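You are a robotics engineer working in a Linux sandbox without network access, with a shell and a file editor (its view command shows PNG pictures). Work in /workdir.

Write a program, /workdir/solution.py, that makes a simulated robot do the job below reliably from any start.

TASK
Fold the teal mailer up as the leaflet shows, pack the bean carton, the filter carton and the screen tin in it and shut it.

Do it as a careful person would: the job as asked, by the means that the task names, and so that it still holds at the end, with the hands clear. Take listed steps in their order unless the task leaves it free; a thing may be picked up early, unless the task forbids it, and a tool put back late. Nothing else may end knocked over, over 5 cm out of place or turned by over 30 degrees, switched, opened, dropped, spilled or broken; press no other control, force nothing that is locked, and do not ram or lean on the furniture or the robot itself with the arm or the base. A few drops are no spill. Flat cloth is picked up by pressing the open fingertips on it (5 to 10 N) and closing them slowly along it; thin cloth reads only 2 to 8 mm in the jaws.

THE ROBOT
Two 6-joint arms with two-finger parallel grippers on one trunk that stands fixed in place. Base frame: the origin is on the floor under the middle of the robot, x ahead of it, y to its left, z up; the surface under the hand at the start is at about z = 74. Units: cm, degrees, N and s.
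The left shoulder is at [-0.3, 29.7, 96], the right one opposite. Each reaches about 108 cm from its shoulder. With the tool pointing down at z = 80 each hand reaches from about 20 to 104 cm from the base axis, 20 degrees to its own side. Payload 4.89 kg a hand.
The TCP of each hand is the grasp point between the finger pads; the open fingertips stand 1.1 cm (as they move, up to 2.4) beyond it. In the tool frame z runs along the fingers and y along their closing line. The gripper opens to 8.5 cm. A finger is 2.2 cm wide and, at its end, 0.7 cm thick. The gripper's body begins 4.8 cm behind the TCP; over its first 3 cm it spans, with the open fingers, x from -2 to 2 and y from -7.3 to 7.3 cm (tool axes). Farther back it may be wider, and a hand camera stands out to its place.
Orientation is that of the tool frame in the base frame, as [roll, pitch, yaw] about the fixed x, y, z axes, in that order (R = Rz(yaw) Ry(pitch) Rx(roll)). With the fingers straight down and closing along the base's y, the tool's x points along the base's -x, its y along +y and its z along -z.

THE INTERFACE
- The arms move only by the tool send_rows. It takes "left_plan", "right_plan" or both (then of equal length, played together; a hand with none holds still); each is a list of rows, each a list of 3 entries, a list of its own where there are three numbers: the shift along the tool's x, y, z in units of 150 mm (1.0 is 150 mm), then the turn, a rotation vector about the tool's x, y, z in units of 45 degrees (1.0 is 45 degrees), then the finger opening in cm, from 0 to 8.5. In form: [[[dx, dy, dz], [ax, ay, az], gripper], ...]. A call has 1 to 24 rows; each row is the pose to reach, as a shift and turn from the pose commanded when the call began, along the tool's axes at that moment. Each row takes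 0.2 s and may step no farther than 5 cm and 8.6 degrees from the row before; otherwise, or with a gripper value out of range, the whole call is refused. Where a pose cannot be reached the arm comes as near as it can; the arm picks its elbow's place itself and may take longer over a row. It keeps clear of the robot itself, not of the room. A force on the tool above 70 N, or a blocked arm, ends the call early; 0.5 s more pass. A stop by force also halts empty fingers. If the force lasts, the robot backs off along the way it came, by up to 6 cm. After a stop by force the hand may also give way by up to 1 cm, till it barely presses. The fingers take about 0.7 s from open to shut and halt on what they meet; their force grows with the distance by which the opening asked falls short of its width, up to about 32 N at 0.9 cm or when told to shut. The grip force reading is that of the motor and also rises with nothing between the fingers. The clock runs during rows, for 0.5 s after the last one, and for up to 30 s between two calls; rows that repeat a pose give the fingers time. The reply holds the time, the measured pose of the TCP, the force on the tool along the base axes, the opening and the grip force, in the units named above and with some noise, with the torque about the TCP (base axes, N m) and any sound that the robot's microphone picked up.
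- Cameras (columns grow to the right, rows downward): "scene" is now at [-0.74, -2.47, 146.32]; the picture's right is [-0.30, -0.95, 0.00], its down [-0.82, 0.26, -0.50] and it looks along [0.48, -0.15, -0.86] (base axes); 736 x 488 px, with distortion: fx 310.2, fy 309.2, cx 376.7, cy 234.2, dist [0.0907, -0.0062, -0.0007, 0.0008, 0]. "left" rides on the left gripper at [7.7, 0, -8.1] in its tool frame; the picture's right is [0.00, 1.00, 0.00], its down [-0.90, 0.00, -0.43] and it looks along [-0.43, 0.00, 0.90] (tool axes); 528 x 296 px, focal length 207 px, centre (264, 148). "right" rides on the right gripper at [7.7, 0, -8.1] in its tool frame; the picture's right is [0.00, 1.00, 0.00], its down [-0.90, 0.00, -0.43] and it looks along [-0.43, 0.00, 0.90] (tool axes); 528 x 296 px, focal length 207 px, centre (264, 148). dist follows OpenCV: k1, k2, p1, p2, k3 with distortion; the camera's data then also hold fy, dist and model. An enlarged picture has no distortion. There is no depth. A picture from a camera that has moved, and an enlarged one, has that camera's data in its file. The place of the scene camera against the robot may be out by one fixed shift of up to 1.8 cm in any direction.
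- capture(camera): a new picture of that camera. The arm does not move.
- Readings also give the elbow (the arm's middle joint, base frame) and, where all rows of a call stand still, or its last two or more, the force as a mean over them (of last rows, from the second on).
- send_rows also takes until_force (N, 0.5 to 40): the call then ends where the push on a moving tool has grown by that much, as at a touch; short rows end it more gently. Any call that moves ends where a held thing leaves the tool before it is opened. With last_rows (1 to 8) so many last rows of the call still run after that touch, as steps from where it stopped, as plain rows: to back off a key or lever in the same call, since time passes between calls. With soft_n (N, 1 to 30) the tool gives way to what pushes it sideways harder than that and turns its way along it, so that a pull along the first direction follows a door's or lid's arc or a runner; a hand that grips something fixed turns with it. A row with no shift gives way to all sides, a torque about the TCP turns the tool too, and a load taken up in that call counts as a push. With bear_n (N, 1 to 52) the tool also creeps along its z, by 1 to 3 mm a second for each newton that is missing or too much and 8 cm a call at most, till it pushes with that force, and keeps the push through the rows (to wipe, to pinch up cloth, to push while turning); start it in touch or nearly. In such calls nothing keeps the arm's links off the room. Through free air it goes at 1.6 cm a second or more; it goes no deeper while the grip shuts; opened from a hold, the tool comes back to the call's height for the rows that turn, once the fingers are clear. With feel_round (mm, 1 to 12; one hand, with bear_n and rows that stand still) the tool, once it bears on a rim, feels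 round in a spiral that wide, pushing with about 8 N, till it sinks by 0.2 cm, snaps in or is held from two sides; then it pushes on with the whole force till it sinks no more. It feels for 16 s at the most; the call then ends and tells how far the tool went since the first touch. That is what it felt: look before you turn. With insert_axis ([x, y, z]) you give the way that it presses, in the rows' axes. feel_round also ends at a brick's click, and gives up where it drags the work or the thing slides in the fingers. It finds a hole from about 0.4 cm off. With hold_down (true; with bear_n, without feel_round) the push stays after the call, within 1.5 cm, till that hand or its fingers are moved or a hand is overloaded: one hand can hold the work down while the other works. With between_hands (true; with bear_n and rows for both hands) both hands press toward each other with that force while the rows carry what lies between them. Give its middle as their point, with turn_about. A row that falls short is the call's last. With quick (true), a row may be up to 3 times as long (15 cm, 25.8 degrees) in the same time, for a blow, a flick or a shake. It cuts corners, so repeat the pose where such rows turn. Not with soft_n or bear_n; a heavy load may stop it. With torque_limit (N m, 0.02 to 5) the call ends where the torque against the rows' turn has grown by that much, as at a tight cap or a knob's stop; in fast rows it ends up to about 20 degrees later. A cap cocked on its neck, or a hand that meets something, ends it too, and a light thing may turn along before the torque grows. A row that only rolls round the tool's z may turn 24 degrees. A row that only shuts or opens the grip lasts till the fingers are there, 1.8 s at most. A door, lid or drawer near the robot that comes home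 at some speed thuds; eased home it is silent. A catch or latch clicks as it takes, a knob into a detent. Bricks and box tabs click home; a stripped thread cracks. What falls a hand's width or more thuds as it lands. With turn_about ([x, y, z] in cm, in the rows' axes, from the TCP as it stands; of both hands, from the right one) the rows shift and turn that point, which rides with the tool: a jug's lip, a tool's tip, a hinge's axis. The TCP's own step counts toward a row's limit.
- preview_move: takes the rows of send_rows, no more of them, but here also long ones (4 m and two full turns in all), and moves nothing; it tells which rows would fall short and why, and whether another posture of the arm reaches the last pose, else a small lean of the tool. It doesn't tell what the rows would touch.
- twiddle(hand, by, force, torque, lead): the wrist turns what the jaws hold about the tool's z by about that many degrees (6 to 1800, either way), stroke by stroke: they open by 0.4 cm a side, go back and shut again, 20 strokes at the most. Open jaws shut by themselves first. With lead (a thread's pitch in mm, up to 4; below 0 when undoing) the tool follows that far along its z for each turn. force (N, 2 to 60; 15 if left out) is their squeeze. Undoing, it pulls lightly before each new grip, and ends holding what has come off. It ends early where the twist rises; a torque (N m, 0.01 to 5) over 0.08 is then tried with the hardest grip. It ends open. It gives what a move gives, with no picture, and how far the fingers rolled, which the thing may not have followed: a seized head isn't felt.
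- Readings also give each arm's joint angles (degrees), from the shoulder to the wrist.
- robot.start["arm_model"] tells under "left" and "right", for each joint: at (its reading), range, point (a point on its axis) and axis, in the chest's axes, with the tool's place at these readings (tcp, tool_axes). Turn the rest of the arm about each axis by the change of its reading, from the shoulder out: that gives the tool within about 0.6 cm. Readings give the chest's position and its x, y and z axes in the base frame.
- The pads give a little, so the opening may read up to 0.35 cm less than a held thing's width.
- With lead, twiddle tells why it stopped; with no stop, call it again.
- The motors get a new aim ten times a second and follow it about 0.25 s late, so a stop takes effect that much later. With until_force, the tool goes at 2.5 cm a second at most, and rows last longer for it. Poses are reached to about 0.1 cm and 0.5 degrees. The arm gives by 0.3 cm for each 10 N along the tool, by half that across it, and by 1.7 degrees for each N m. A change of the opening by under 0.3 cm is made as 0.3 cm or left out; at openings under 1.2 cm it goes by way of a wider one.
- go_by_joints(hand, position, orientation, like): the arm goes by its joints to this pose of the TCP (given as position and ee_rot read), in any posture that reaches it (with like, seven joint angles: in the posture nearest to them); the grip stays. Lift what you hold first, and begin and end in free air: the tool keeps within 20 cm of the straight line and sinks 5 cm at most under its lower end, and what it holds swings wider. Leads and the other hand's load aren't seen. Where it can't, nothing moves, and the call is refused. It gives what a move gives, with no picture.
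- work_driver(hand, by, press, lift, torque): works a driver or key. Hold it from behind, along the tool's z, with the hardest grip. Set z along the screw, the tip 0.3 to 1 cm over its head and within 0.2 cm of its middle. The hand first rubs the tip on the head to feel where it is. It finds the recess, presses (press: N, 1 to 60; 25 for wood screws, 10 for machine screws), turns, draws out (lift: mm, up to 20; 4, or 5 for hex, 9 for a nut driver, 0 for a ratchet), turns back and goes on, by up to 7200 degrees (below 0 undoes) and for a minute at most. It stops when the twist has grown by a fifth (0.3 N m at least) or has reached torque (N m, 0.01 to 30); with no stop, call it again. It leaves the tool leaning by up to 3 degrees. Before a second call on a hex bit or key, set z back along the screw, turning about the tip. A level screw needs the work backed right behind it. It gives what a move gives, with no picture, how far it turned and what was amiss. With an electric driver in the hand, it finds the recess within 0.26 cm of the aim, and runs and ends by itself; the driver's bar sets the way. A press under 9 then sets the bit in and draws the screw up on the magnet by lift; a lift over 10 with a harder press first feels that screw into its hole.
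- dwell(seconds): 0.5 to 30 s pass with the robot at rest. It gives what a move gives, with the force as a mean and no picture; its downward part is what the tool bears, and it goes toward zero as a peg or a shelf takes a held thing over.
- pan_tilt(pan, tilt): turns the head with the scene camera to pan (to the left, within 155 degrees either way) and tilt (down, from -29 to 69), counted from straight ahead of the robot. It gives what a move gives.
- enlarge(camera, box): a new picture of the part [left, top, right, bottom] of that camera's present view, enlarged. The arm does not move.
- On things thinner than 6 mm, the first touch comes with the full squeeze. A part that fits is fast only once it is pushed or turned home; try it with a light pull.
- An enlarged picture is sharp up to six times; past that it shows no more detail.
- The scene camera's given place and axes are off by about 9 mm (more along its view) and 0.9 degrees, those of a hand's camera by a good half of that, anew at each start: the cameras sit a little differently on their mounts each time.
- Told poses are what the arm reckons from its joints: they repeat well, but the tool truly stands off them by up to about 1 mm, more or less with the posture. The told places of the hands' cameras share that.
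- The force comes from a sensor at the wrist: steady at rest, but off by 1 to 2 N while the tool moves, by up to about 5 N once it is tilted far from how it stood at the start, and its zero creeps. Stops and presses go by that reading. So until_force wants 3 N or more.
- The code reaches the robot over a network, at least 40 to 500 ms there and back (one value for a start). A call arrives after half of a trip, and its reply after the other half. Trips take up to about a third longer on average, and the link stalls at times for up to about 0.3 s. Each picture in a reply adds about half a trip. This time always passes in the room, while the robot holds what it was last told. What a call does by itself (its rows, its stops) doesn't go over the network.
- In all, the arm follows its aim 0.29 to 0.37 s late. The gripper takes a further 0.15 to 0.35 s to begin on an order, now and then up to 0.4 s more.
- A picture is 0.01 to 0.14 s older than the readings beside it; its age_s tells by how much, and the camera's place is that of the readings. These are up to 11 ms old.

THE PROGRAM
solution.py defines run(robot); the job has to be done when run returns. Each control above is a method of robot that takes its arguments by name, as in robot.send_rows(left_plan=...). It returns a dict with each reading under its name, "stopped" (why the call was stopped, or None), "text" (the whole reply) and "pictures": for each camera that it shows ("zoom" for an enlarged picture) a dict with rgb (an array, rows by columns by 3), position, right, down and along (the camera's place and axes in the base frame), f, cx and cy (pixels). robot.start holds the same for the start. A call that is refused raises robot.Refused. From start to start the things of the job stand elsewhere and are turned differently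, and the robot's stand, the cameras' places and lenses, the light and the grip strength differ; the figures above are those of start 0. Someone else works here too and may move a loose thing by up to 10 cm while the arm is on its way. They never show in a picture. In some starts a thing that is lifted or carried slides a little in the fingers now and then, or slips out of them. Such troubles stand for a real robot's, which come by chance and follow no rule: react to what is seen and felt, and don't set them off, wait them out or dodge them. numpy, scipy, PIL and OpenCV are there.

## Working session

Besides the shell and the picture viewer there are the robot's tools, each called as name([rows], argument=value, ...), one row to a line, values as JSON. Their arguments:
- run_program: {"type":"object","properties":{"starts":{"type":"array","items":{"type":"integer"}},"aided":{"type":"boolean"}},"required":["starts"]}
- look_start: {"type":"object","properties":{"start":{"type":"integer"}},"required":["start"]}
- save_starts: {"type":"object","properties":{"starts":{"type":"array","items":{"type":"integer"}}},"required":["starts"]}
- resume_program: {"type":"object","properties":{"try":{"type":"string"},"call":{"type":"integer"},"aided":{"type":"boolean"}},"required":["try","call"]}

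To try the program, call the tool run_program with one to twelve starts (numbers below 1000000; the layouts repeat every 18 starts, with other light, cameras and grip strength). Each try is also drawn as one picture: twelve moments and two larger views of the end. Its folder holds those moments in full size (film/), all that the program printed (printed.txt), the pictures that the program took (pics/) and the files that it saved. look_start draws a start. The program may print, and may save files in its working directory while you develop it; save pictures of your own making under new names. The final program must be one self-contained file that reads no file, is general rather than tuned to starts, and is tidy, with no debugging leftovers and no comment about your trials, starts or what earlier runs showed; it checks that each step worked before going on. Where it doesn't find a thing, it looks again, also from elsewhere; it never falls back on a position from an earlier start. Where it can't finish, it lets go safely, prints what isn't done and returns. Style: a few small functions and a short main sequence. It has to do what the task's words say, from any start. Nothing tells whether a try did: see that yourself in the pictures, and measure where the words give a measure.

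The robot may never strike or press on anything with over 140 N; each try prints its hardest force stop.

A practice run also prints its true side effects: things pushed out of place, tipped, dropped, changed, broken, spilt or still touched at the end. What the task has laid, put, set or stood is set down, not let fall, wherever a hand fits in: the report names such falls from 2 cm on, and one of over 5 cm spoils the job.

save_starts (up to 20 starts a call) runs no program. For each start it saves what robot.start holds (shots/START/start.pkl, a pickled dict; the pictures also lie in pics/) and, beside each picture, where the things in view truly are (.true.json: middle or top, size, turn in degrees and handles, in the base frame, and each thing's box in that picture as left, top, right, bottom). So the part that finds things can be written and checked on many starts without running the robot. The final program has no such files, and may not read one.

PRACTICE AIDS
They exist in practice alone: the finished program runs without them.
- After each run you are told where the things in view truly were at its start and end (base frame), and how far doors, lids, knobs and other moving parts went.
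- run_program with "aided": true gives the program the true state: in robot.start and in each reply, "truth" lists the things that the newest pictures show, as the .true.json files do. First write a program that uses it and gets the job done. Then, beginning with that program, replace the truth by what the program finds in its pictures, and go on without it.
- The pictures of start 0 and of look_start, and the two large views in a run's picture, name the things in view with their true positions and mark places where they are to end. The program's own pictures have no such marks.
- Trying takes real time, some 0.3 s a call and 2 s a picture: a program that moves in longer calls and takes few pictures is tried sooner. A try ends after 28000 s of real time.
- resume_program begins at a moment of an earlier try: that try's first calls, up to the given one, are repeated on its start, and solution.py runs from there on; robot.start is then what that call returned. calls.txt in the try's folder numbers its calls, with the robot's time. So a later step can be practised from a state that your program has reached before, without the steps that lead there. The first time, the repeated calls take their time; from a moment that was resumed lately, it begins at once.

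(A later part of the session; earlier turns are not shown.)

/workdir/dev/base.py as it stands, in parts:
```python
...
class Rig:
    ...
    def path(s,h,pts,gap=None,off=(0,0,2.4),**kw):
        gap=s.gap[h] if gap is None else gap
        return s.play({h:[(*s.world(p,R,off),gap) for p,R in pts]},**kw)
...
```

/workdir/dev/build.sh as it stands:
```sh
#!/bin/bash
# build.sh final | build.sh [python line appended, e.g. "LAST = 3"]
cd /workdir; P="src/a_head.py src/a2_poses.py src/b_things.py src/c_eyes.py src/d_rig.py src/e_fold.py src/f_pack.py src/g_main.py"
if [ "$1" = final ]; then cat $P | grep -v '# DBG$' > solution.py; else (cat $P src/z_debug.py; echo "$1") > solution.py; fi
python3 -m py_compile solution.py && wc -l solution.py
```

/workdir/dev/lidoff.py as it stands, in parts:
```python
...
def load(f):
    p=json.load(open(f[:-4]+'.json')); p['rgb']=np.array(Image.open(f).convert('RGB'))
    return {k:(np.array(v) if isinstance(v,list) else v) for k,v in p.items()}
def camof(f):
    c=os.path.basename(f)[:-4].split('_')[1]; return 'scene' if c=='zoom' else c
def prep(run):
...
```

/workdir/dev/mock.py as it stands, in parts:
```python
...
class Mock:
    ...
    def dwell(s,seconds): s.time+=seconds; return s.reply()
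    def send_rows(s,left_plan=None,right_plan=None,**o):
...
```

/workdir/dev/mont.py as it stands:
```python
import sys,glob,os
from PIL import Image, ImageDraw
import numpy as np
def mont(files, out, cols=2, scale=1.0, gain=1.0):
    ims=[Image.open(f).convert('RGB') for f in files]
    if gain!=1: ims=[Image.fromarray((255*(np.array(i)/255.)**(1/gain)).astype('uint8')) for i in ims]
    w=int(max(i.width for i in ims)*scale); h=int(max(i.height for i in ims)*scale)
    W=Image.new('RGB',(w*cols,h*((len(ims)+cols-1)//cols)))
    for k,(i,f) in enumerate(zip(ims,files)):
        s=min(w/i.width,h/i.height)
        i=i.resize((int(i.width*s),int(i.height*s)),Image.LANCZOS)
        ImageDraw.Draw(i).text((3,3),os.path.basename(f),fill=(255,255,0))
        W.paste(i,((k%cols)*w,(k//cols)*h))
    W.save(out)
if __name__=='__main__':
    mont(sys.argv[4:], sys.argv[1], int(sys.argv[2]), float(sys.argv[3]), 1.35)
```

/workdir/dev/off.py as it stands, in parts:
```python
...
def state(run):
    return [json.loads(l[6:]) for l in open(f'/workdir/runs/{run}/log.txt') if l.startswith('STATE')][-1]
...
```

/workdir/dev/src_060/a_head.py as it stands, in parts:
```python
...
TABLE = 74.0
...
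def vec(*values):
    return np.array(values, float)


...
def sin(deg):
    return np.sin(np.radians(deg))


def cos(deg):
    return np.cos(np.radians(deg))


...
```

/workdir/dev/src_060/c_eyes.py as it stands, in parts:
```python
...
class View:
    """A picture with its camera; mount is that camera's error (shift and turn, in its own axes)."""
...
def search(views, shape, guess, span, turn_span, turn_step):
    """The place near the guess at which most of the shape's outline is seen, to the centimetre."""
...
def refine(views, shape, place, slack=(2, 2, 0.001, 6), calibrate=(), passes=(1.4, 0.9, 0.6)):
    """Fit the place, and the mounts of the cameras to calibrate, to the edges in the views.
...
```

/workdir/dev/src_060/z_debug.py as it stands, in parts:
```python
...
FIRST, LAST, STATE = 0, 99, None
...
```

View /workdir/runs/069_start212/film.png

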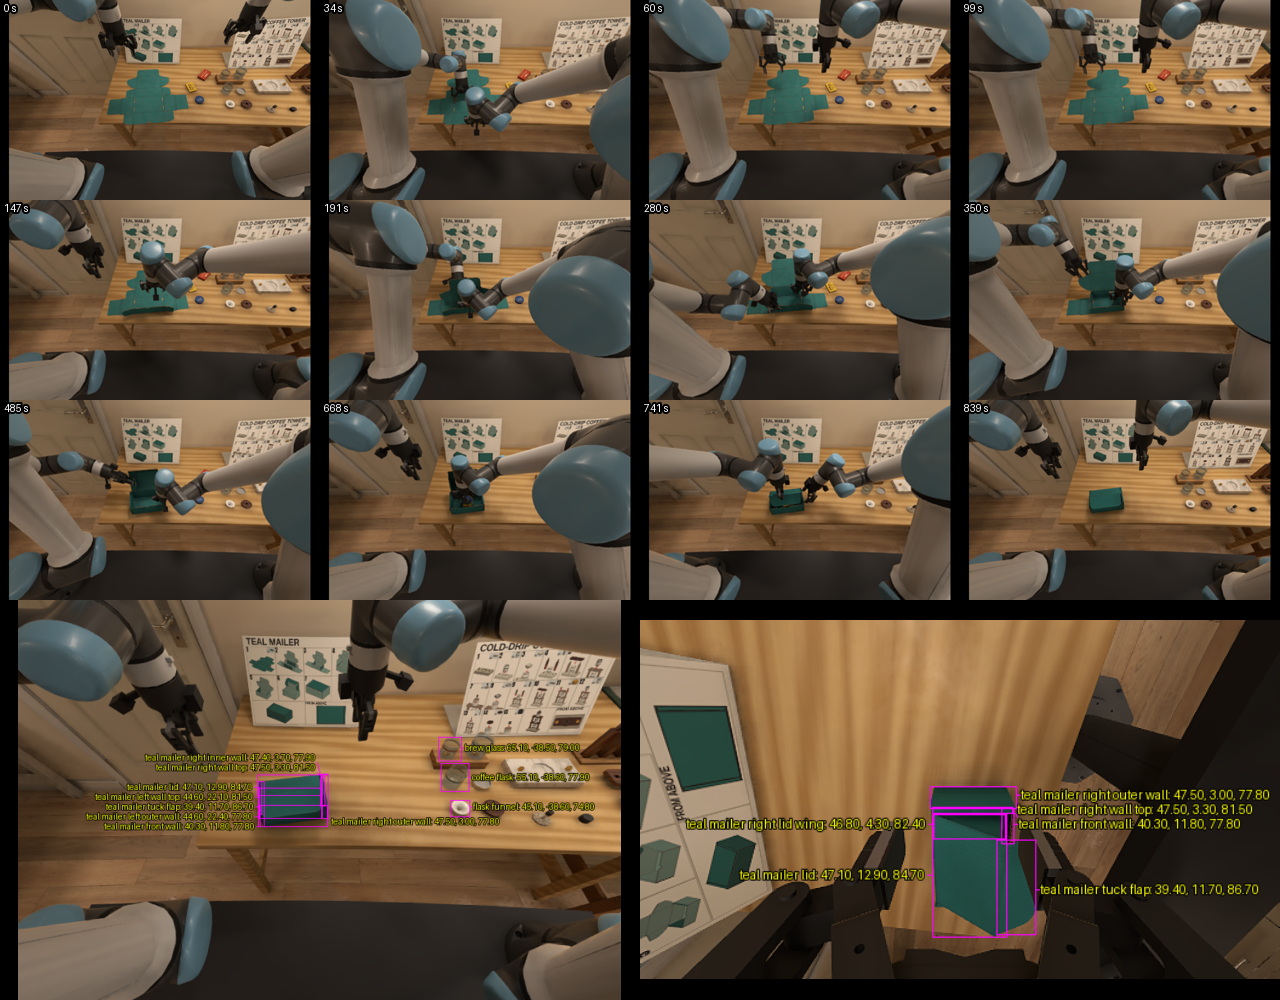

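```bash
cd /workdir; P=runs/069_start212/pics; python - <<'EOF'
from PIL import Image
import sys; sys.path.insert(0,'/workdir/dev')
from mont import mont
P='/workdir/runs/069_start212/pics/'
fs=[]
for n in ('425_zoom','429_left','430_right','422_right','454_zoom','458_left','459_right','397_right','488_zoom','492_left','493_right','368_right'):
    im=Image.open(P+n+'.png')
    im=im.crop((150,30,380,230)) if n[:3] in ('429','430','458','459','492','493') else im.crop((200,40,540,340)) if 'zoom' in n else im.crop((110,20,420,290))
    im.resize((460,400),Image.LANCZOS).save('/tmp/'+n+'.png'); fs.append('/tmp/'+n+'.png')
mont(fs,'/tmp/m.png',4,1.0,1.35)
EOF
sed -n '370,500p' runs/069_start212/calls.txt | awk '{printf "%s:%s:%s ", $1,$2,substr($4,1,3)}'
```

```text
370:663.4:sen 371:666.8:sen 372:668.1:sen 373:669.1:sen 374:670.2:sen 375:670.4:cap 376:672.4:sen 377:675.5:sen 378:675.7:enl 379:676.0:cap 380:676.3:cap 381:678.1:sen 382:678.3:cap 383:678.5:cap 384:681.0:sen 385:682.6:sen 386:683.5:sen 387:685.1:sen 388:687.6:sen 389:690.8:sen 390:692.3:sen 391:693.7:sen 392:694.6:sen 393:695.5:sen 394:696.5:sen 395:698.0:sen 396:699.2:sen 397:700.6:sen 398:701.8:sen 399:703.7:sen 400:704.7:sen 401:705.6:sen 402:711.3:dwe 403:712.6:sen 404:713.9:sen 405:716.0:sen 406:716.1:enl 407:716.5:cap 408:716.7:cap 409:718.6:sen 410:718.8:cap 411:719.0:cap 412:720.7:sen 413:721.6:sen 414:721.8:enl 415:722.3:cap 416:722.6:cap 417:724.5:sen 418:724.6:cap 419:724.9:cap 420:727.4:sen 421:728.9:sen 422:729.9:sen 423:731.5:sen 424:732.4:sen 425:734.7:sen 426:737.3:sen 427:738.8:sen 428:740.1:sen 429:741.1:sen 430:742.1:sen 431:743.0:sen 432:744.7:sen 433:746.8:sen 434:748.1:sen 435:750.7:sen 436:752.0:sen 437:753.8:sen 438:754.7:sen 439:754.9:enl 440:755.2:cap 441:755.5:cap 442:757.4:sen 443:757.5:cap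 444:757.8:cap 445:760.3:sen 446:761.9:sen 447:762.8:sen 448:764.5:sen 449:766.8:sen 450:769.4:sen 451:770.9:sen 452:772.3:sen 453:773.2:sen 454:774.1:sen 455:775.6:sen 456:777.2:sen 457:779.4:sen 458:780.7:sen 459:783.1:sen 460:784.5:sen 461:786.2:sen 462:787.2:sen 463:787.3:enl 464:787.7:cap 465:787.9:cap 466:790.7:sen 467:790.9:cap 468:791.1:cap 469:794.4:sen 470:796.0:sen 471:796.9:sen 472:798.8:sen 473:800.3:sen 474:802.7:sen 475:805.2:sen 476:806.7:sen 477:808.1:sen 478:809.0:sen 479:810.7:sen 480:812.2:sen 481:813.1:sen 482:814.7:sen 483:815.8:sen 484:817.2:sen 485:818.4:sen 486:819.4:sen 487:820.3:sen 488:821.2:sen 489:822.2:sen 490:827.8:dwe 491:829.1:sen 492:830.5:sen 493:832.7:sen 494:832.9:enl 495:833.2:cap 496:833.5:cap 497:836.3:sen 498:836.5:cap 499:836.7:cap 500:838.6:sen 
```

View /tmp/m.png

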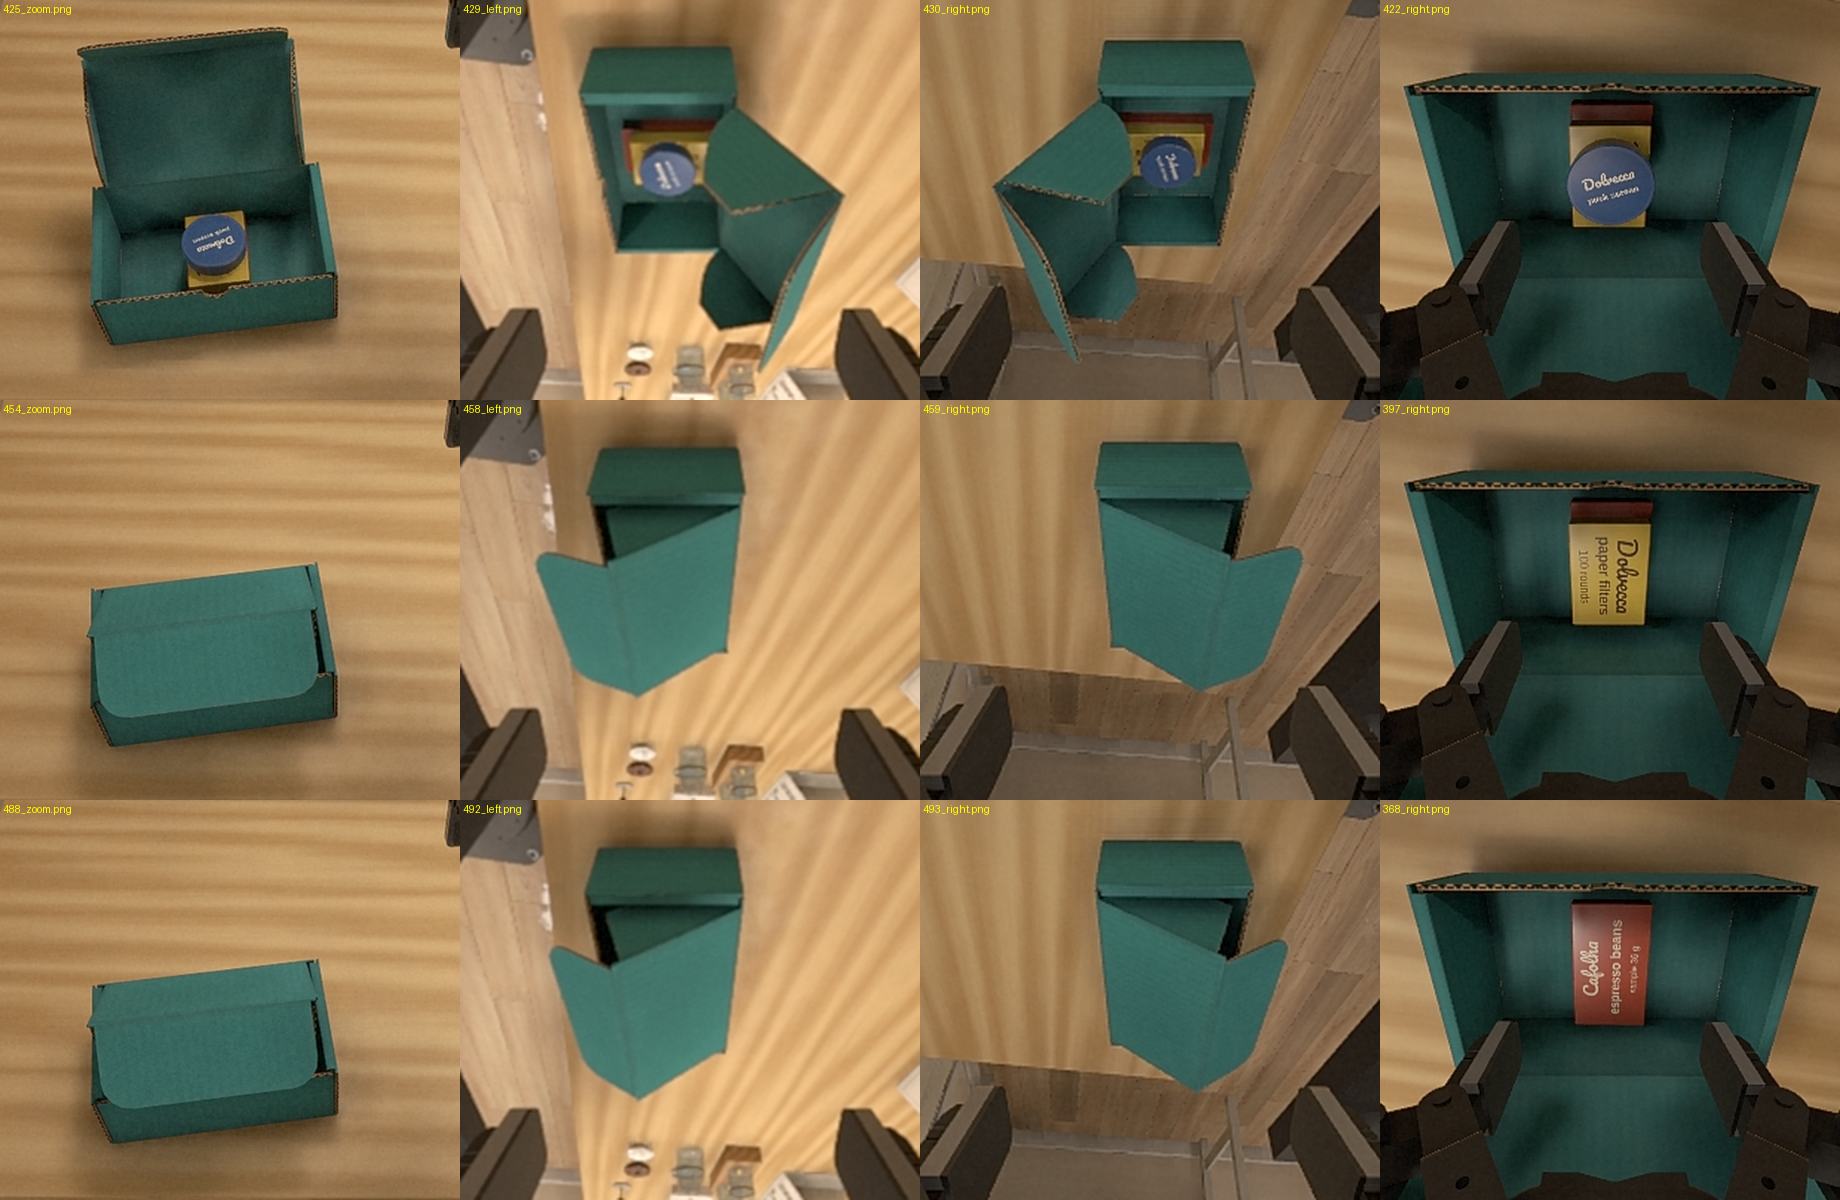

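```bash
cd /workdir; cat > dev/state.py <<'EOF'
# state.py run call zoompic shape : STATE for resuming an undebugged run
import sys; sys.path.insert(0,'/workdir/dev')
from lidoff import *
run,call,pic,shape=sys.argv[1:5]
mounts,gains,_=prep(run)
fs=[f for f in sorted(glob.glob(f'/workdir/runs/{run}/pics/*.png')) if os.path.basename(f)[:3]>=pic][:3]
vs=[View(camof(f),load(f),mounts[camof(f)],gains[camof(f)]) for f in fs]
mid=(vs[1].picture['position']+vs[2].picture['position'])/2; d=vs[1].picture['position']-vs[2].picture['position']
yaw=np.degrees(np.arctan2(-d[0],d[1])); g=np.r_[mid[:2]-2*vec(cos(yaw),sin(yaw)),TABLE,yaw]
S=globals()[shape]
pl,seen=refine(vs,S,search(vs,S,g,11,15,3))
print(json.dumps(dict(call=int(call),place=pl.tolist(),gaps=dict(left=6,right=6),mounts={k:v.round(3).tolist() for k,v in mounts.items()},gains={k:v.round(3).tolist() for k,v in gains.items()},shape=shape)))
EOF
S=$(python dev/state.py 069_start212 383 425 BOX); echo $S; dev/build.sh "FIRST=13; STATE=$S"
```

```text
{"call": 383, "place": [44.95556967404945, 12.264770000211367, 74.00002826444432, 8.25684675025033], "gaps": {"left": 6, "right": 6}, "mounts": {"scene": [-1.208, 0.518, 2.435, -0.59, -0.507, 0.296], "left": [-0.105, 0.116, -0.32, -0.118, -0.044, 0.107], "right": [-0.05, 0.446, -0.417, -0.484, 0.223, -0.265]}, "gains": {"scene": [1.5, 1.368, 1.182], "left": [1.241, 1.204, 1.114], "right": [1.353, 1.34, 1.322]}, "shape": "BOX"}
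1126 solution.py
```

resume_program(try="069_start212", call=377, aided=true)

```text
start 212: the program ran to its end; ended at 723 s after 36 calls; force stops 0; side effects: none; picture: runs/070_start212/film.png
truly, at the start (base frame, cm): teal mailer middle [45.3, 11.8, 74.1], turned -85.0 degrees; bean carton middle [70.0, -27.3, 74.9], turned 141.0 degrees; teal mailer inside top [45.7, 11.9, 74.3], turned -85.0 degrees; filter carton middle [58.4, -16.4, 74.8], turned 18.0 degrees; screen tin middle [48.2, -20.7, 74.8], turned 115.0 degrees; brew glass middle [65.1, -38.5, 79.0], turned -90.0 degrees; coffee flask middle [55.1, -38.6, 77.9], turned -90.0 degrees; water tank middle [65.1, -47.7, 79.6], turned -90.0 degrees; teal mailer left back ear middle [53.5, 24.8, 74.1], turned to 0.0 degrees (shut 90.0, open 0.0); teal mailer back wall middle [54.8, 12.7, 74.1], turned to -0.0 degrees (shut 90.0, open 0.0); glass rack middle [65.1, -43.1, 75.7], turned -90.0 degrees; teal mailer left outer wall middle [44.0, 25.3, 74.1], turned to -0.0 degrees (shut 90.0, open 0.0); teal mailer left lid wing middle [63.1, 24.9, 74.1], turned to 0.0 degrees (shut 90.0, open 0.0); teal mailer left wall top middle [43.7, 29.2, 74.1], turned to 0.0 degrees (shut 90.0, open 0.0); teal mailer lid middle [64.1, 13.6, 74.1], turned to -0.0 degrees (shut 90.0, open 0.0); teal mailer left inner wall middle [43.3, 33.1, 74.1], turned to 0.0 degrees (shut 90.0, open 0.0)
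truly, at the end (base frame, cm): teal mailer middle [45.0, 12.4, 74.1], turned -81.0 degrees; teal mailer left wall top middle [43.5, 21.8, 81.5], turned to 81.7 degrees (shut 90.0, open 0.0); teal mailer right wall top middle [46.4, 2.9, 81.5], turned to 82.5 degrees (shut 90.0, open 0.0); teal mailer left lid wing middle [43.8, 20.7, 78.5], turned to 95.9 degrees (shut 90.0, open 0.0); teal mailer right lid wing middle [46.4, 4.0, 78.5], turned to 95.6 degrees (shut 90.0, open 0.0); teal mailer left outer wall middle [43.5, 22.1, 77.8], turned to 89.7 degrees (shut 90.0, open 0.0); teal mailer left inner wall middle [43.6, 21.4, 78.0], turned to 97.7 degrees (shut 90.0, open 0.0); teal mailer right outer wall middle [46.4, 2.6, 77.8], turned to 89.7 degrees (shut 90.0, open 0.0); teal mailer right inner wall middle [46.3, 3.3, 77.9], turned to 96.9 degrees (shut 90.0, open 0.0); teal mailer lid middle [45.0, 12.4, 81.2], turned to 91.3 degrees (shut 90.0, open 0.0); teal mailer back wall middle [50.7, 13.2, 77.8], turned to 91.0 degrees (shut 90.0, open 0.0); teal mailer front wall middle [39.1, 11.5, 77.8], turned to 89.3 degrees (shut 90.0, open 0.0); teal mailer tuck flap middle [39.4, 11.5, 77.7], turned to 88.4 degrees (shut 90.0, open 0.0)
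truly, parts that move: teal mailer left back ear turns from 90 (shut) to 0 (open) degrees: 0 at the start, -34.3 to 137 on the way, 89.5 at the end; teal mailer back wall turns from 90 (shut) to 0 (open) degrees: -0 at the start, -0 to 148.7 on the way, 91 at the end; teal mailer left outer wall turns from 90 (shut) to 0 (open) degrees: -0 at the start, -0 to 90.3 on the way, 89.7 at the end; teal mailer left lid wing turns from 90 (shut) to 0 (open) degrees: 0 at the start, 0 to 161.9 on the way, 95.9 at the end; teal mailer left wall top turns from 90 (shut) to 0 (open) degrees: 0 at the start, 0 to 99.7 on the way, 81.7 at the end; teal mailer lid turns from 90 (shut) to 0 (open) degrees: -0 at the start, -67.2 to 91.3 on the way, 91.3 at the end; teal mailer left inner wall turns from 90 (shut) to 0 (open) degrees: 0 at the start, 0 to 109.2 on the way, 97.7 at the end; teal mailer right wall top turns from 90 (shut) to 0 (open) degrees: 0 at the start, -0.1 to 98.7 on the way, 82.5 at the end
```

```bash
cd /workdir; grep -v STATE runs/070_start212/log.txt | sed -E 's/(liw|low|lwt|riw|row|rwt|lbe|rbe|lfe|rfe)=[0-9]+ //g' | cut -c1-170; cat > /tmp/peek.py <<'EOF'
import numpy as np
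def run(robot):
    r=robot.start
    for k in ('left_position','left_ee_rot','left_wrist_force','left_finger_gap','right_position','right_wrist_force'): print(k, r.get(k), end='; ')
    print(r['stopped'])
    r=robot.capture(camera='left'); r=robot.capture(camera='right')
    r=robot.enlarge(camera='scene', box=[220,180,380,300])
EOF
cp /tmp/peek.py solution.py
```

```text
384 t676 resume:1119 capture scene  | llw=96 l=-31 rlw=96 tf=69 @[45.0, 12.3, 74.1] 8 t0
# 384 == shut_lid () | llw=96 l=-31 rlw=96 tf=69 @[45.0, 12.3, 74.1] 8 t0
385 t677 lid_angle:1020 l [ 2.04 18.95 28.02] F[-0.1  0.   0.4] g6.04 r [  2.07 -19.04  27.96] F[-0.5  0.5 -0.4] g6.04  | llw=96 l=-31 rlw=96 tf=69 @[45.0, 12.3, 74.1] 8 
386 t677 find_mailer:442 enlarge scene  | llw=96 l=-31 rlw=96 tf=69 @[45.0, 12.3, 74.1] 8 t0
387 t677 find_mailer:442 capture left  | llw=96 l=-31 rlw=96 tf=69 @[45.0, 12.3, 74.1] 8 t0
388 t677 find_mailer:442 capture right  | bw=90 llw=96 l=-31 rlw=96 tf=69 @[45.0, 12.3, 74.1] 8 t0
# 388 mailer [44.96 12.27 74.    8.34] seen 164 each [(array([ 0.03,  0.02, -0.02]), 55), (array([ 0.06, -0.02,  0.58]), 57), (array([-0.04, -0.02, -0.32]), 53)] | bw=90 
389 t680 lid_angle:1022 l [ 2.08 16.04 30.  ] F[ 0.9 -0.  -0.3] g8.5 r [  1.95 -16.09  30.13] F[-0.8 -1.3  0.1] g8.5  | bw=90 llw=96 l=-31 rlw=96 tf=69 @[45.0, 12.3, 74.1
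390 t680 lid_angle:1026 capture left  | bw=90 llw=96 l=-31 rlw=96 tf=69 @[45.0, 12.3, 74.1] 8 t0
# 390 lid left [-18 -16 -14 -12 -10  -8  -6  -4  -2   0   2   4   6] tin 18 | bw=90 llw=96 l=-31 rlw=96 tf=69 @[45.0, 12.3, 74.1] 8 t0
391 t680 lid_angle:1026 capture right  | bw=90 llw=96 l=-31 rlw=96 tf=69 @[45.0, 12.3, 74.1] 8 t0
# 391 lid right [-18 -16 -14 -12 -10  -8  -6  -4  -2   0   2   4   6] tin 18 | bw=90 llw=96 l=-31 rlw=96 tf=69 @[45.0, 12.3, 74.1] 8 t0
392 t682 shut_lid:1038 r [ -0.19 -10.33   8.39] F[-0.3 -0.9  1.6] g8.03  | bw=90 fw=90 llw=96 l=-31 rlw=96 tf=69 @[45.0, 12.3, 74.1] 8 t0
393 t684 bear_down:489 r [ -0.15 -10.31   7.18] F[-0.1 -1.7  1.3] g8.03 TOUCH | bw=90 fw=90 llw=96 l=-31 rlw=96 tf=69 @[45.0, 12.3, 74.1] 8 t0
394 t686 bear_down:493 r [ -0.13 -10.37   7.06] F[-1.6 -2.6 10.1] g8.15  | bw=90 fw=90 llw=96 l=-31 rlw=96 tf=69 @[45.0, 12.3, 74.1] 8 t0
395 t687 bear_down:493 r [ -0.12 -10.4    7.04] F[-0.6 -2.3 16.2] g8.19  | bw=90 fw=90 llw=96 l=-31 rlw=96 tf=69 @[45.0, 12.3, 74.1] 8 t0
396 t688 bear_down:493 r [ -0.09 -10.4    7.02] F[-1.1 -2.4 17.9] g8.23  | bw=90 fw=90 llw=96 l=-31 rlw=96 tf=69 @[45.0, 12.3, 74.1] 8 t0
397 t691 shut_lid:1041 l [ 8.09  2.07 17.14] F[-0.3 -0.1  2.4] g8.5  | bw=90 fw=90 llw=96 l=-31 rlw=96 tf=69 @[45.0, 12.3, 74.1] 8 t0
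398 t694 shut_lid:1042 l [-5.22  2.06 13.86] F[ 1.9 -0.8  1.4] g8.5  | bw=91 fw=90 llw=96 l=46 rlw=96 tf=69 @[45.0, 12.3, 74.1] 8 t0
399 t696 shut_lid:1044 l [-2.65  2.11 12.75] F[-0.6 -0.5  3.2] g6.08  | bw=91 fw=90 llw=96 l=45 rlw=96 tf=84 @[45.0, 12.3, 74.1] 8 t0
400 t698 shut_lid:1045 l [-1.59  2.11 12.6 ] F[-0.1  0.   3.9] g3.86  | bw=91 fw=90 llw=96 l=45 rlw=96 tf=114 @[45.0, 12.3, 74.1] 9 t0
401 t698 shut_lid:1046 l [-1.59  2.11 12.6 ] F[-0.1  0.1  3.9] g3.86  | bw=91 fw=90 llw=96 l=45 rlw=96 tf=114 @[45.0, 12.3, 74.1] 9 t0
402 t700 shut_lid:1048 l [-2.03  2.11 12.08] F[ 0.1 -0.3  5.3] g3.74  | fw=90 llw=96 l=51 rlw=96 tf=114 @[45.0, 12.3, 74.1] 9 t0
403 t702 shut_lid:1048 l [-2.51  2.11 11.39] F[-1.2 -0.2  5.8] g3.71  | fw=90 llw=96 l=58 rlw=96 tf=113 @[45.0, 12.3, 74.1] 9 t0
404 t703 shut_lid:1048 l [-2.85  2.1  10.66] F[ 1.7 -0.9  3.5] g4.06  | fw=89 llw=96 l=63 rlw=96 tf=110 @[45.0, 12.3, 74.1] 9 t0
405 t704 shut_lid:1050 l [-4.79  2.12  9.96] F[3.  0.2 3.1] g7.14  | fw=89 llw=96 l=69 rlw=96 tf=104 @[45.0, 12.3, 74.1] 9 t0
406 t706 shut_lid:1051 l [-5.24  2.11  8.27] F[ 1.  -1.   3.2] g7.1  | fw=89 llw=96 l=83 rlw=96 tf=96 @[45.0, 12.3, 74.1] 9 t0
407 t707 bear_down:489 l [-5.27  2.11  7.25] F[ 0.2 -0.5  1.7] g7.06 TOUCH | fw=89 llw=96 l=91 rlw=96 tf=88 @[45.0, 12.3, 74.1] 9 t0
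408 t708 bear_down:493 l [-5.14  2.1   7.18] F[1.5 0.2 7.8] g7.22  | fw=89 llw=96 l=91 rlw=96 tf=88 @[45.0, 12.3, 74.1] 9 t0
409 t709 bear_down:493 l [-5.07  2.11  7.14] F[1.8 0.6 9.3] g7.25  | fw=89 llw=96 l=91 rlw=96 tf=88 @[45.0, 12.3, 74.1] 9 t0
410 t715 shut_lid:1053 dwell   | fw=89 llw=96 l=91 rlw=96 tf=88 @[45.0, 12.3, 74.1] 9 t0
411 t716 shut_lid:1054 l [-5.15  2.11 15.71] F[ 0.5 -0.5  0.2] g7.06  | bw=91 fw=89 llw=96 l=91 rlw=96 tf=88 @[45.0, 12.3, 74.1] 9 t0
412 t717 shut_lid:1055 r [ -0.16 -14.52  14.72] F[-0.8 -1.3  0.3] g7.92  | fw=89 llw=96 l=91 rlw=96 tf=88 @[45.0, 12.4, 74.1] 9 t0
413 t719 lid_angle:1020 l [ 2.28 19.04 27.89] F[-0.4 -0.7  0.5] g6.04 r [  2.05 -18.98  28.09] F[-1.2  0.7  0. ] g6.04  | bw=91 llw=96 l=91 rlw=96 tf=88 @[45.0, 12.4, 74.
414 t719 find_mailer:442 enlarge scene  | bw=91 llw=96 l=91 rlw=96 tf=88 @[45.0, 12.4, 74.1] 9 t0
415 t719 find_mailer:442 capture left  | bw=91 llw=96 l=91 rlw=96 tf=88 @[45.0, 12.4, 74.1] 9 t0
416 t719 find_mailer:442 capture right  | bw=91 fw=89 llw=96 l=91 rlw=96 tf=88 @[45.0, 12.4, 74.1] 9 t0
# 416 mailer [44.76 12.31 74.    8.53] seen 218 each [(array([ 0.07,  0.04, -0.17]), 71), (array([ 0.01, -0.14, -0.02]), 77), (array([-0.01,  0.1 ,  0.09]), 74)] | bw=91 
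417 t722 lid_angle:1022 l [ 2.05 15.95 30.01] F[ 0.5 -0.6 -0.4] g8.5 r [  2.04 -15.98  30.04] F[-0.7 -0.8  0.7] g8.5  | bw=91 fw=89 llw=96 l=91 rlw=96 tf=88 @[45.0, 12.4,
418 t722 lid_angle:1026 capture left  | bw=91 fw=89 llw=96 l=91 rlw=96 tf=88 @[45.0, 12.4, 74.1] 9 t0
# 418 lid left [86 88 90] tin -18 | bw=91 fw=89 llw=96 l=91 rlw=96 tf=88 @[45.0, 12.4, 74.1] 9 t0
419 t722 lid_angle:1026 capture right  | bw=91 fw=89 llw=96 l=91 rlw=96 tf=88 @[45.0, 12.4, 74.1] 9 t0
# 419 lid right [86 88 90] tin -18 | bw=91 fw=89 llw=96 l=91 rlw=96 tf=88 @[45.0, 12.4, 74.1] 9 t0
# 419 END | bw=91 fw=89 llw=96 l=91 rlw=96 tf=88 @[45.0, 12.4, 74.1] 9 t0
```

resume_program(try="069_start212", call=394, aided=true)

```text
start 212: the program ran to its end; ended at 697 s after 3 calls; force stops 0; side effects: gift box lid is still touched; gift box flap is still touched; gift box right side is still touched; gift box right roll is still touched; picture: runs/071_start212/film.png
truly, at the start (base frame, cm): teal mailer middle [45.3, 11.8, 74.1], turned -85.0 degrees; bean carton middle [70.0, -27.3, 74.9], turned 141.0 degrees; teal mailer inside top [45.7, 11.9, 74.3], turned -85.0 degrees; filter carton middle [58.4, -16.4, 74.8], turned 18.0 degrees; screen tin middle [48.2, -20.7, 74.8], turned 115.0 degrees; brew glass middle [65.1, -38.5, 79.0], turned -90.0 degrees; coffee flask middle [55.1, -38.6, 77.9], turned -90.0 degrees; water tank middle [65.1, -47.7, 79.6], turned -90.0 degrees; teal mailer left back ear middle [53.5, 24.8, 74.1], turned to 0.0 degrees (shut 90.0, open 0.0); teal mailer back wall middle [54.8, 12.7, 74.1], turned to -0.0 degrees (shut 90.0, open 0.0); glass rack middle [65.1, -43.1, 75.7], turned -90.0 degrees; teal mailer left outer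 wall middle [44.0, 25.3, 74.1], turned to -0.0 degrees (shut 90.0, open 0.0); teal mailer left lid wing middle [63.1, 24.9, 74.1], turned to 0.0 degrees (shut 90.0, open 0.0); teal mailer left wall top middle [43.7, 29.2, 74.1], turned to 0.0 degrees (shut 90.0, open 0.0); teal mailer lid middle [64.1, 13.6, 74.1], turned to -0.0 degrees (shut 90.0, open 0.0); teal mailer left inner wall middle [43.3, 33.1, 74.1], turned to 0.0 degrees (shut 90.0, open 0.0)
truly, at the end (base frame, cm): teal mailer middle [45.0, 12.3, 74.1], turned -82.0 degrees; bean carton middle [45.5, 12.4, 75.2], turned -172.0 degrees; filter carton middle [45.5, 12.3, 77.0], turned 8.0 degrees; teal mailer right wall top middle [46.4, 3.0, 81.5], turned to 82.5 degrees (shut 90.0, open 0.0); teal mailer right lid wing middle [45.8, 3.9, 82.2], turned to 95.6 degrees (shut 90.0, open 0.0); teal mailer tuck flap middle [40.8, 11.7, 84.3], turned to 114.5 degrees (shut 90.0, open 0.0); teal mailer right outer wall middle [46.5, 2.6, 77.8], turned to 90.3 degrees (shut 90.0, open 0.0); teal mailer right inner wall middle [46.4, 3.3, 77.9], turned to 96.9 degrees (shut 90.0, open 0.0); teal mailer lid middle [46.0, 12.5, 84.5], turned to 57.0 degrees (shut 90.0, open 0.0); teal mailer right front ear middle [43.2, 2.5, 77.7], turned to 90.0 degrees (shut 90.0, open 0.0); teal mailer left lid wing middle [43.3, 20.6, 82.2], turned to 96.0 degrees (shut 90.0, open 0.0); teal mailer left wall top middle [43.6, 21.7, 81.5], turned to 81.7 degrees (shut 90.0, open 0.0); teal mailer front wall middle [39.2, 11.5, 77.8], turned to 89.6 degrees (shut 90.0, open 0.0); teal mailer left inner wall middle [43.7, 21.4, 78.0], turned to 97.7 degrees (shut 90.0, open 0.0); teal mailer left front ear middle [40.4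, 21.2, 77.7], turned to 89.5 degrees (shut 90.0, open 0.0); teal mailer left outer wall middle [43.6, 22.1, 77.8], turned to 89.7 degrees (shut 90.0, open 0.0)
truly, parts that move: teal mailer left back ear turns from 90 (shut) to 0 (open) degrees: 0 at the start, 0 to 0 on the way, 0 at the end; teal mailer back wall turns from 90 (shut) to 0 (open) degrees: -0 at the start, -0 to 91.1 on the way, 90.6 at the end; teal mailer left outer wall turns from 90 (shut) to 0 (open) degrees: -0 at the start, -0 to 89.7 on the way, 89.7 at the end; teal mailer left lid wing turns from 90 (shut) to 0 (open) degrees: 0 at the start, 0 to 96 on the way, 96 at the end; teal mailer left wall top turns from 90 (shut) to 0 (open) degrees: 0 at the start, 0 to 81.7 on the way, 81.7 at the end; teal mailer lid turns from 90 (shut) to 0 (open) degrees: -0 at the start, -31.3 to 57 on the way, 57 at the end; teal mailer left inner wall turns from 90 (shut) to 0 (open) degrees: 0 at the start, 0 to 97.8 on the way, 97.7 at the end; teal mailer right lid wing turns from 90 (shut) to 0 (open) degrees: 95.7 at the start, 95.6 to 95.7 on the way, 95.6 at the end
left_position [42.33, 13.96, 87.76]; left_ee_rot [178.8, 0.0, 98.3]; left_wrist_force [-1.4, -2.4, 7.8]; left_finger_gap 3.78; right_position [46.73, 1.29, 82.01]; right_wrist_force [0.2, -3.2, 14.7]; None
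```

resume_program(try="069_start212", call=395, aided=true)

```text
start 212: the program ran to its end; ended at 699 s after 3 calls; force stops 0; side effects: gift box lid is still touched; gift box flap is still touched; gift box right side is still touched; gift box right roll is still touched; picture: runs/072_start212/film.png
truly, at the start (base frame, cm): teal mailer middle [45.3, 11.8, 74.1], turned -85.0 degrees; bean carton middle [70.0, -27.3, 74.9], turned 141.0 degrees; teal mailer inside top [45.7, 11.9, 74.3], turned -85.0 degrees; filter carton middle [58.4, -16.4, 74.8], turned 18.0 degrees; screen tin middle [48.2, -20.7, 74.8], turned 115.0 degrees; brew glass middle [65.1, -38.5, 79.0], turned -90.0 degrees; coffee flask middle [55.1, -38.6, 77.9], turned -90.0 degrees; water tank middle [65.1, -47.7, 79.6], turned -90.0 degrees; teal mailer left back ear middle [53.5, 24.8, 74.1], turned to 0.0 degrees (shut 90.0, open 0.0); teal mailer back wall middle [54.8, 12.7, 74.1], turned to -0.0 degrees (shut 90.0, open 0.0); glass rack middle [65.1, -43.1, 75.7], turned -90.0 degrees; teal mailer left outer wall middle [44.0, 25.3, 74.1], turned to -0.0 degrees (shut 90.0, open 0.0); teal mailer left lid wing middle [63.1, 24.9, 74.1], turned to 0.0 degrees (shut 90.0, open 0.0); teal mailer left wall top middle [43.7, 29.2, 74.1], turned to 0.0 degrees (shut 90.0, open 0.0); teal mailer lid middle [64.1, 13.6, 74.1], turned to -0.0 degrees (shut 90.0, open 0.0); teal mailer left inner wall middle [43.3, 33.1, 74.1], turned to 0.0 degrees (shut 90.0, open 0.0)
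truly, at the end (base frame, cm): teal mailer middle [45.0, 12.3, 74.1], turned -82.0 degrees; teal mailer right wall top middle [46.4, 3.0, 81.5], turned to 82.5 degrees (shut 90.0, open 0.0); teal mailer right lid wing middle [45.7, 3.9, 81.8], turned to 95.6 degrees (shut 90.0, open 0.0); teal mailer right outer wall middle [46.5, 2.6, 77.8], turned to 90.3 degrees (shut 90.0, open 0.0); teal mailer tuck flap middle [39.8, 11.6, 83.8], turned to 100.7 degrees (shut 90.0, open 0.0); teal mailer right inner wall middle [46.4, 3.3, 77.9], turned to 96.9 degrees (shut 90.0, open 0.0); teal mailer lid middle [45.7, 12.4, 84.2], turned to 60.4 degrees (shut 90.0, open 0.0); teal mailer right front ear middle [43.3, 2.5, 77.6], turned to 90.0 degrees (shut 90.0, open 0.0); teal mailer left lid wing middle [43.2, 20.6, 81.8], turned to 95.9 degrees (shut 90.0, open 0.0); teal mailer left wall top middle [43.6, 21.7, 81.5], turned to 81.8 degrees (shut 90.0, open 0.0); teal mailer front wall middle [39.3, 11.5, 77.8], turned to 91.1 degrees (shut 90.0, open 0.0); teal mailer left inner wall middle [43.7, 21.4, 78.0], turned to 97.6 degrees (shut 90.0, open 0.0); teal mailer left front ear middle [40.5, 21.3, 77.6], turned to 89.5 degrees (shut 90.0, open 0.0); teal mailer left outer wall middle [43.6, 22.1, 77.8], turned to 89.7 degrees (shut 90.0, open 0.0); teal mailer back wall middle [50.8, 13.2, 77.8], turned to 91.1 degrees (shut 90.0, open 0.0); flask funnel middle [45.1, -38.6, 74.8], turned -90.0 degrees
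truly, parts that move: teal mailer left back ear turns from 90 (shut) to 0 (open) degrees: 0 at the start, 0 to 0 on the way, 0 at the end; teal mailer back wall turns from 90 (shut) to 0 (open) degrees: -0 at the start, -0 to 91.1 on the way, 91.1 at the end; teal mailer left outer wall turns from 90 (shut) to 0 (open) degrees: -0 at the start, -0 to 89.7 on the way, 89.7 at the end; teal mailer left lid wing turns from 90 (shut) to 0 (open) degrees: 0 at the start, 0 to 96 on the way, 95.9 at the end; teal mailer left wall top turns from 90 (shut) to 0 (open) degrees: 0 at the start, 0 to 81.8 on the way, 81.8 at the end; teal mailer lid turns from 90 (shut) to 0 (open) degrees: -0 at the start, -0 to 60.4 on the way, 60.4 at the end; teal mailer left inner wall turns from 90 (shut) to 0 (open) degrees: 0 at the start, 0 to 97.7 on the way, 97.6 at the end; teal mailer right wall top turns from 90 (shut) to 0 (open) degrees: 82.5 at the start, 82.5 to 82.5 on the way, 82.5 at the end
left_position [41.91, 13.91, 87.04]; left_ee_rot [179.2, 0.0, 98.4]; left_wrist_force [-2.7, -0.2, 8.2]; left_finger_gap 4.52; right_position [46.72, 1.27, 82.0]; right_wrist_force [0.6, -4.5, 13.2]; None
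```

```bash
cd /workdir; cat > /tmp/tk.py <<'EOF'
import glob,re
for f in sorted(glob.glob('/workdir/runs/05[3-9]*/log.txt')+glob.glob('/workdir/runs/0[67]*/log.txt')):
    L=[l for l in open(f).read().split('\n') if ' shut_lid:' in l and ' l [' in l]
    idx=[i for i in range(len(L)-2) if len({re.search(r'shut_lid:(\d+)',x)[1] for x in L[i:i+3]})==1]
    for i in idx:
        def g(s):
            a=lambda k:(re.search(rf' {k}=(-?\d+)',s) or [0,'?'])[1]
            return f"g{re.search(r' g([0-9.]+)',s)[1]:4} l{a('l')} t{a('tf'):3}"
        print(f.split('/')[3][:12].ljust(12), ' | '.join(g(x) for x in L[i-1:i+4]))
EOF
python /tmp/tk.py
```

```text
053_start15  g4.0  l44 t115 | g3.87 l50 t114 | g3.8  l56 t114 | g3.95 l64 t112 | g7.12 l70 t104
053_start16  g4.0  l45 t114 | g3.85 l51 t114 | g3.76 l58 t114 | g3.76 l64 t114 | g7.08 l69 t104
053_start17  g4.24 l43 t114 | g4.08 l49 t114 | g3.96 l55 t114 | g4.04 l62 t111 | g7.08 l69 t104
053_start42  g3.76 l46 t114 | g3.69 l51 t114 | g3.69 l57 t113 | g3.69 l64 t111 | g7.11 l68 t105
053_start44  g3.95 l45 t114 | g3.88 l50 t114 | g3.81 l57 t114 | g4.17 l63 t109 | g7.07 l70 t104
053_start46  g3.82 l47 t114 | g3.71 l52 t114 | g3.64 l59 t114 | g3.64 l60 t114 | g3.67 l66 t111
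053_start46  g3.71 l52 t114 | g3.64 l59 t114 | g3.64 l60 t114 | g3.67 l66 t111 | g7.06 l71 t104
053_start5   g3.89 l45 t114 | g3.75 l51 t114 | g3.67 l58 t114 | g3.95 l64 t114 | g7.08 l70 t104
059_start15  g3.95 l45 t114 | g3.87 l49 t114 | g3.77 l57 t114 | g4.03 l63 t114 | g7.07 l70 t104
059_start16  g3.87 l45 t114 | g3.81 l51 t114 | g3.76 l58 t113 | g3.81 l64 t111 | g7.08 l77 t100
059_start17  g4.08 l44 t114 | g3.96 l50 t114 | g3.88 l57 t114 | g4.0  l64 t109 | g7.08 l72 t103
059_start45  g4.08 l44 t114 | g4.0  l49 t114 | g3.92 l55 t114 | g3.96 l63 t110 | g7.08 l69 t104
059_start60  g3.88 l46 t114 | g3.76 l52 t114 | g3.76 l59 t114 | g4.05 l64 t113 | g7.09 l70 t104
059_start61  g4.0  l45 t115 | g3.89 l51 t114 | g3.8  l58 t114 | g3.83 l64 t112 | g7.04 l70 t104
060_start72  g3.97 l45 t114 | g3.83 l50 t114 | g3.77 l57 t114 | g3.77 l63 t112 | g7.13 l69 t104
060_start73  g3.76 l46 t115 | g3.76 l52 t113 | g3.76 l58 t110 | g3.81 l65 t108 | g7.04 l70 t104
060_start74  g3.92 l45 t114 | g3.81 l51 t114 | g3.75 l58 t113 | g4.0  l64 t110 | g7.07 l70 t104
060_start75  g4.08 l43 t114 | g3.95 l49 t114 | g3.88 l56 t114 | g4.01 l63 t109 | g7.12 l69 t105
060_start76  g4.01 l44 t114 | g3.89 l51 t114 | g3.79 l57 t114 | g3.89 l63 t114 | g7.08 l69 t104
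060_start77  g3.82 l45 t114 | g3.71 l51 t114 | g3.63 l57 t114 | g3.59 l60 t113 | g3.67 l66 t110
060_start77  g3.71 l51 t114 | g3.63 l57 t114 | g3.59 l60 t113 | g3.67 l66 t110 | g7.06 l73 t103
060_start80  g4.11 l44 t114 | g4.05 l49 t114 | g3.91 l56 t114 | g3.91 l64 t113 | g7.04 l70 t104
060_start82  g3.84 l46 t114 | g3.72 l52 t114 | g3.68 l58 t114 | g3.72 l64 t112 | g7.0  l71 t104
060_start83  g4.0  l44 t114 | g3.88 l50 t114 | g3.76 l57 t114 | g4.0  l63 t111 | g7.08 l69 t104
060_start84  g3.99 l45 t114 | g3.89 l51 t114 | g3.83 l56 t114 | g3.8  l63 t114 | g7.13 l70 t104
060_start85  g3.64 l47 t114 | g3.67 l53 t111 | g3.67 l59 t109 | g3.67 l65 t106 | g7.07 l70 t104
060_start86  g4.03 l44 t114 | g3.92 l50 t114 | g3.8  l56 t114 | g4.0  l63 t114 | g7.13 l70 t104
064_start84  g3.83 l46 t114 | g3.76 l52 t114 | g3.73 l58 t113 | g3.76 l64 t110 | g7.13 l69 t104
065_start84  g3.96 l45 t114 | g3.83 l50 t114 | g3.76 l57 t114 | g3.73 l64 t114 | g7.0  l77 t101
067_start12  g4.0  l44 t114 | g3.92 l49 t114 | g3.8  l56 t114 | g3.84 l63 t113 | g7.04 l69 t104
067_start204 g3.85 l46 t114 | g3.72 l51 t114 | g3.76 l58 t112 | g3.81 l64 t109 | g7.13 l69 t104
068_start12  g3.68 l46 t112 | g3.68 l52 t109 | g3.64 l58 t107 | g3.6  l65 t106 | g7.12 l69 t104
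068_start12  g3.52 l91 t88  | g3.52 l91 t88  | g3.52 l91 t88  | g3.84 l91 t88  | g7.04 l91 t88 
070_start212 g3.86 l45 t114 | g3.74 l51 t114 | g3.71 l58 t113 | g4.06 l63 t110 | g7.14 l69 t104
```

```bash
cd /workdir; cat > solution.py <<'EOF'
import numpy as np
def show(tag, r):
    t=r.get('truth',[]); t=t['things'] if isinstance(t,dict) else t
    a={th['name'][12:]:th['now'] for th in t if 'now' in th and th['name'][12:] in ('lid','tuck flap','front wall')}
    print(tag, r['time'], r['left_finger_gap'], r['left_gripper_force'], r['left_wrist_force'], a, [l for l in r['text'].split('\n') if not l.startswith(('left','right','chest','head','time','truth'))][:3])
def run(robot):
    show('start', robot.start)
    for k in range(2): show('dwell', robot.dwell(seconds=1))
    show('same', robot.send_rows(left_plan=[[[0,0,0],[0,0,0],3.73]]*3))
    show('3.54', robot.send_rows(left_plan=[[[0,0,0],[0,0,0],3.54]]*3))
    show('3.73', robot.send_rows(left_plan=[[[0,0,0],[0,0,0],3.73]]*3))
    show('3.0', robot.send_rows(left_plan=[[[0,0,0],[0,0,0],3.0]]*3))
EOF
```

```text
(no output)
```

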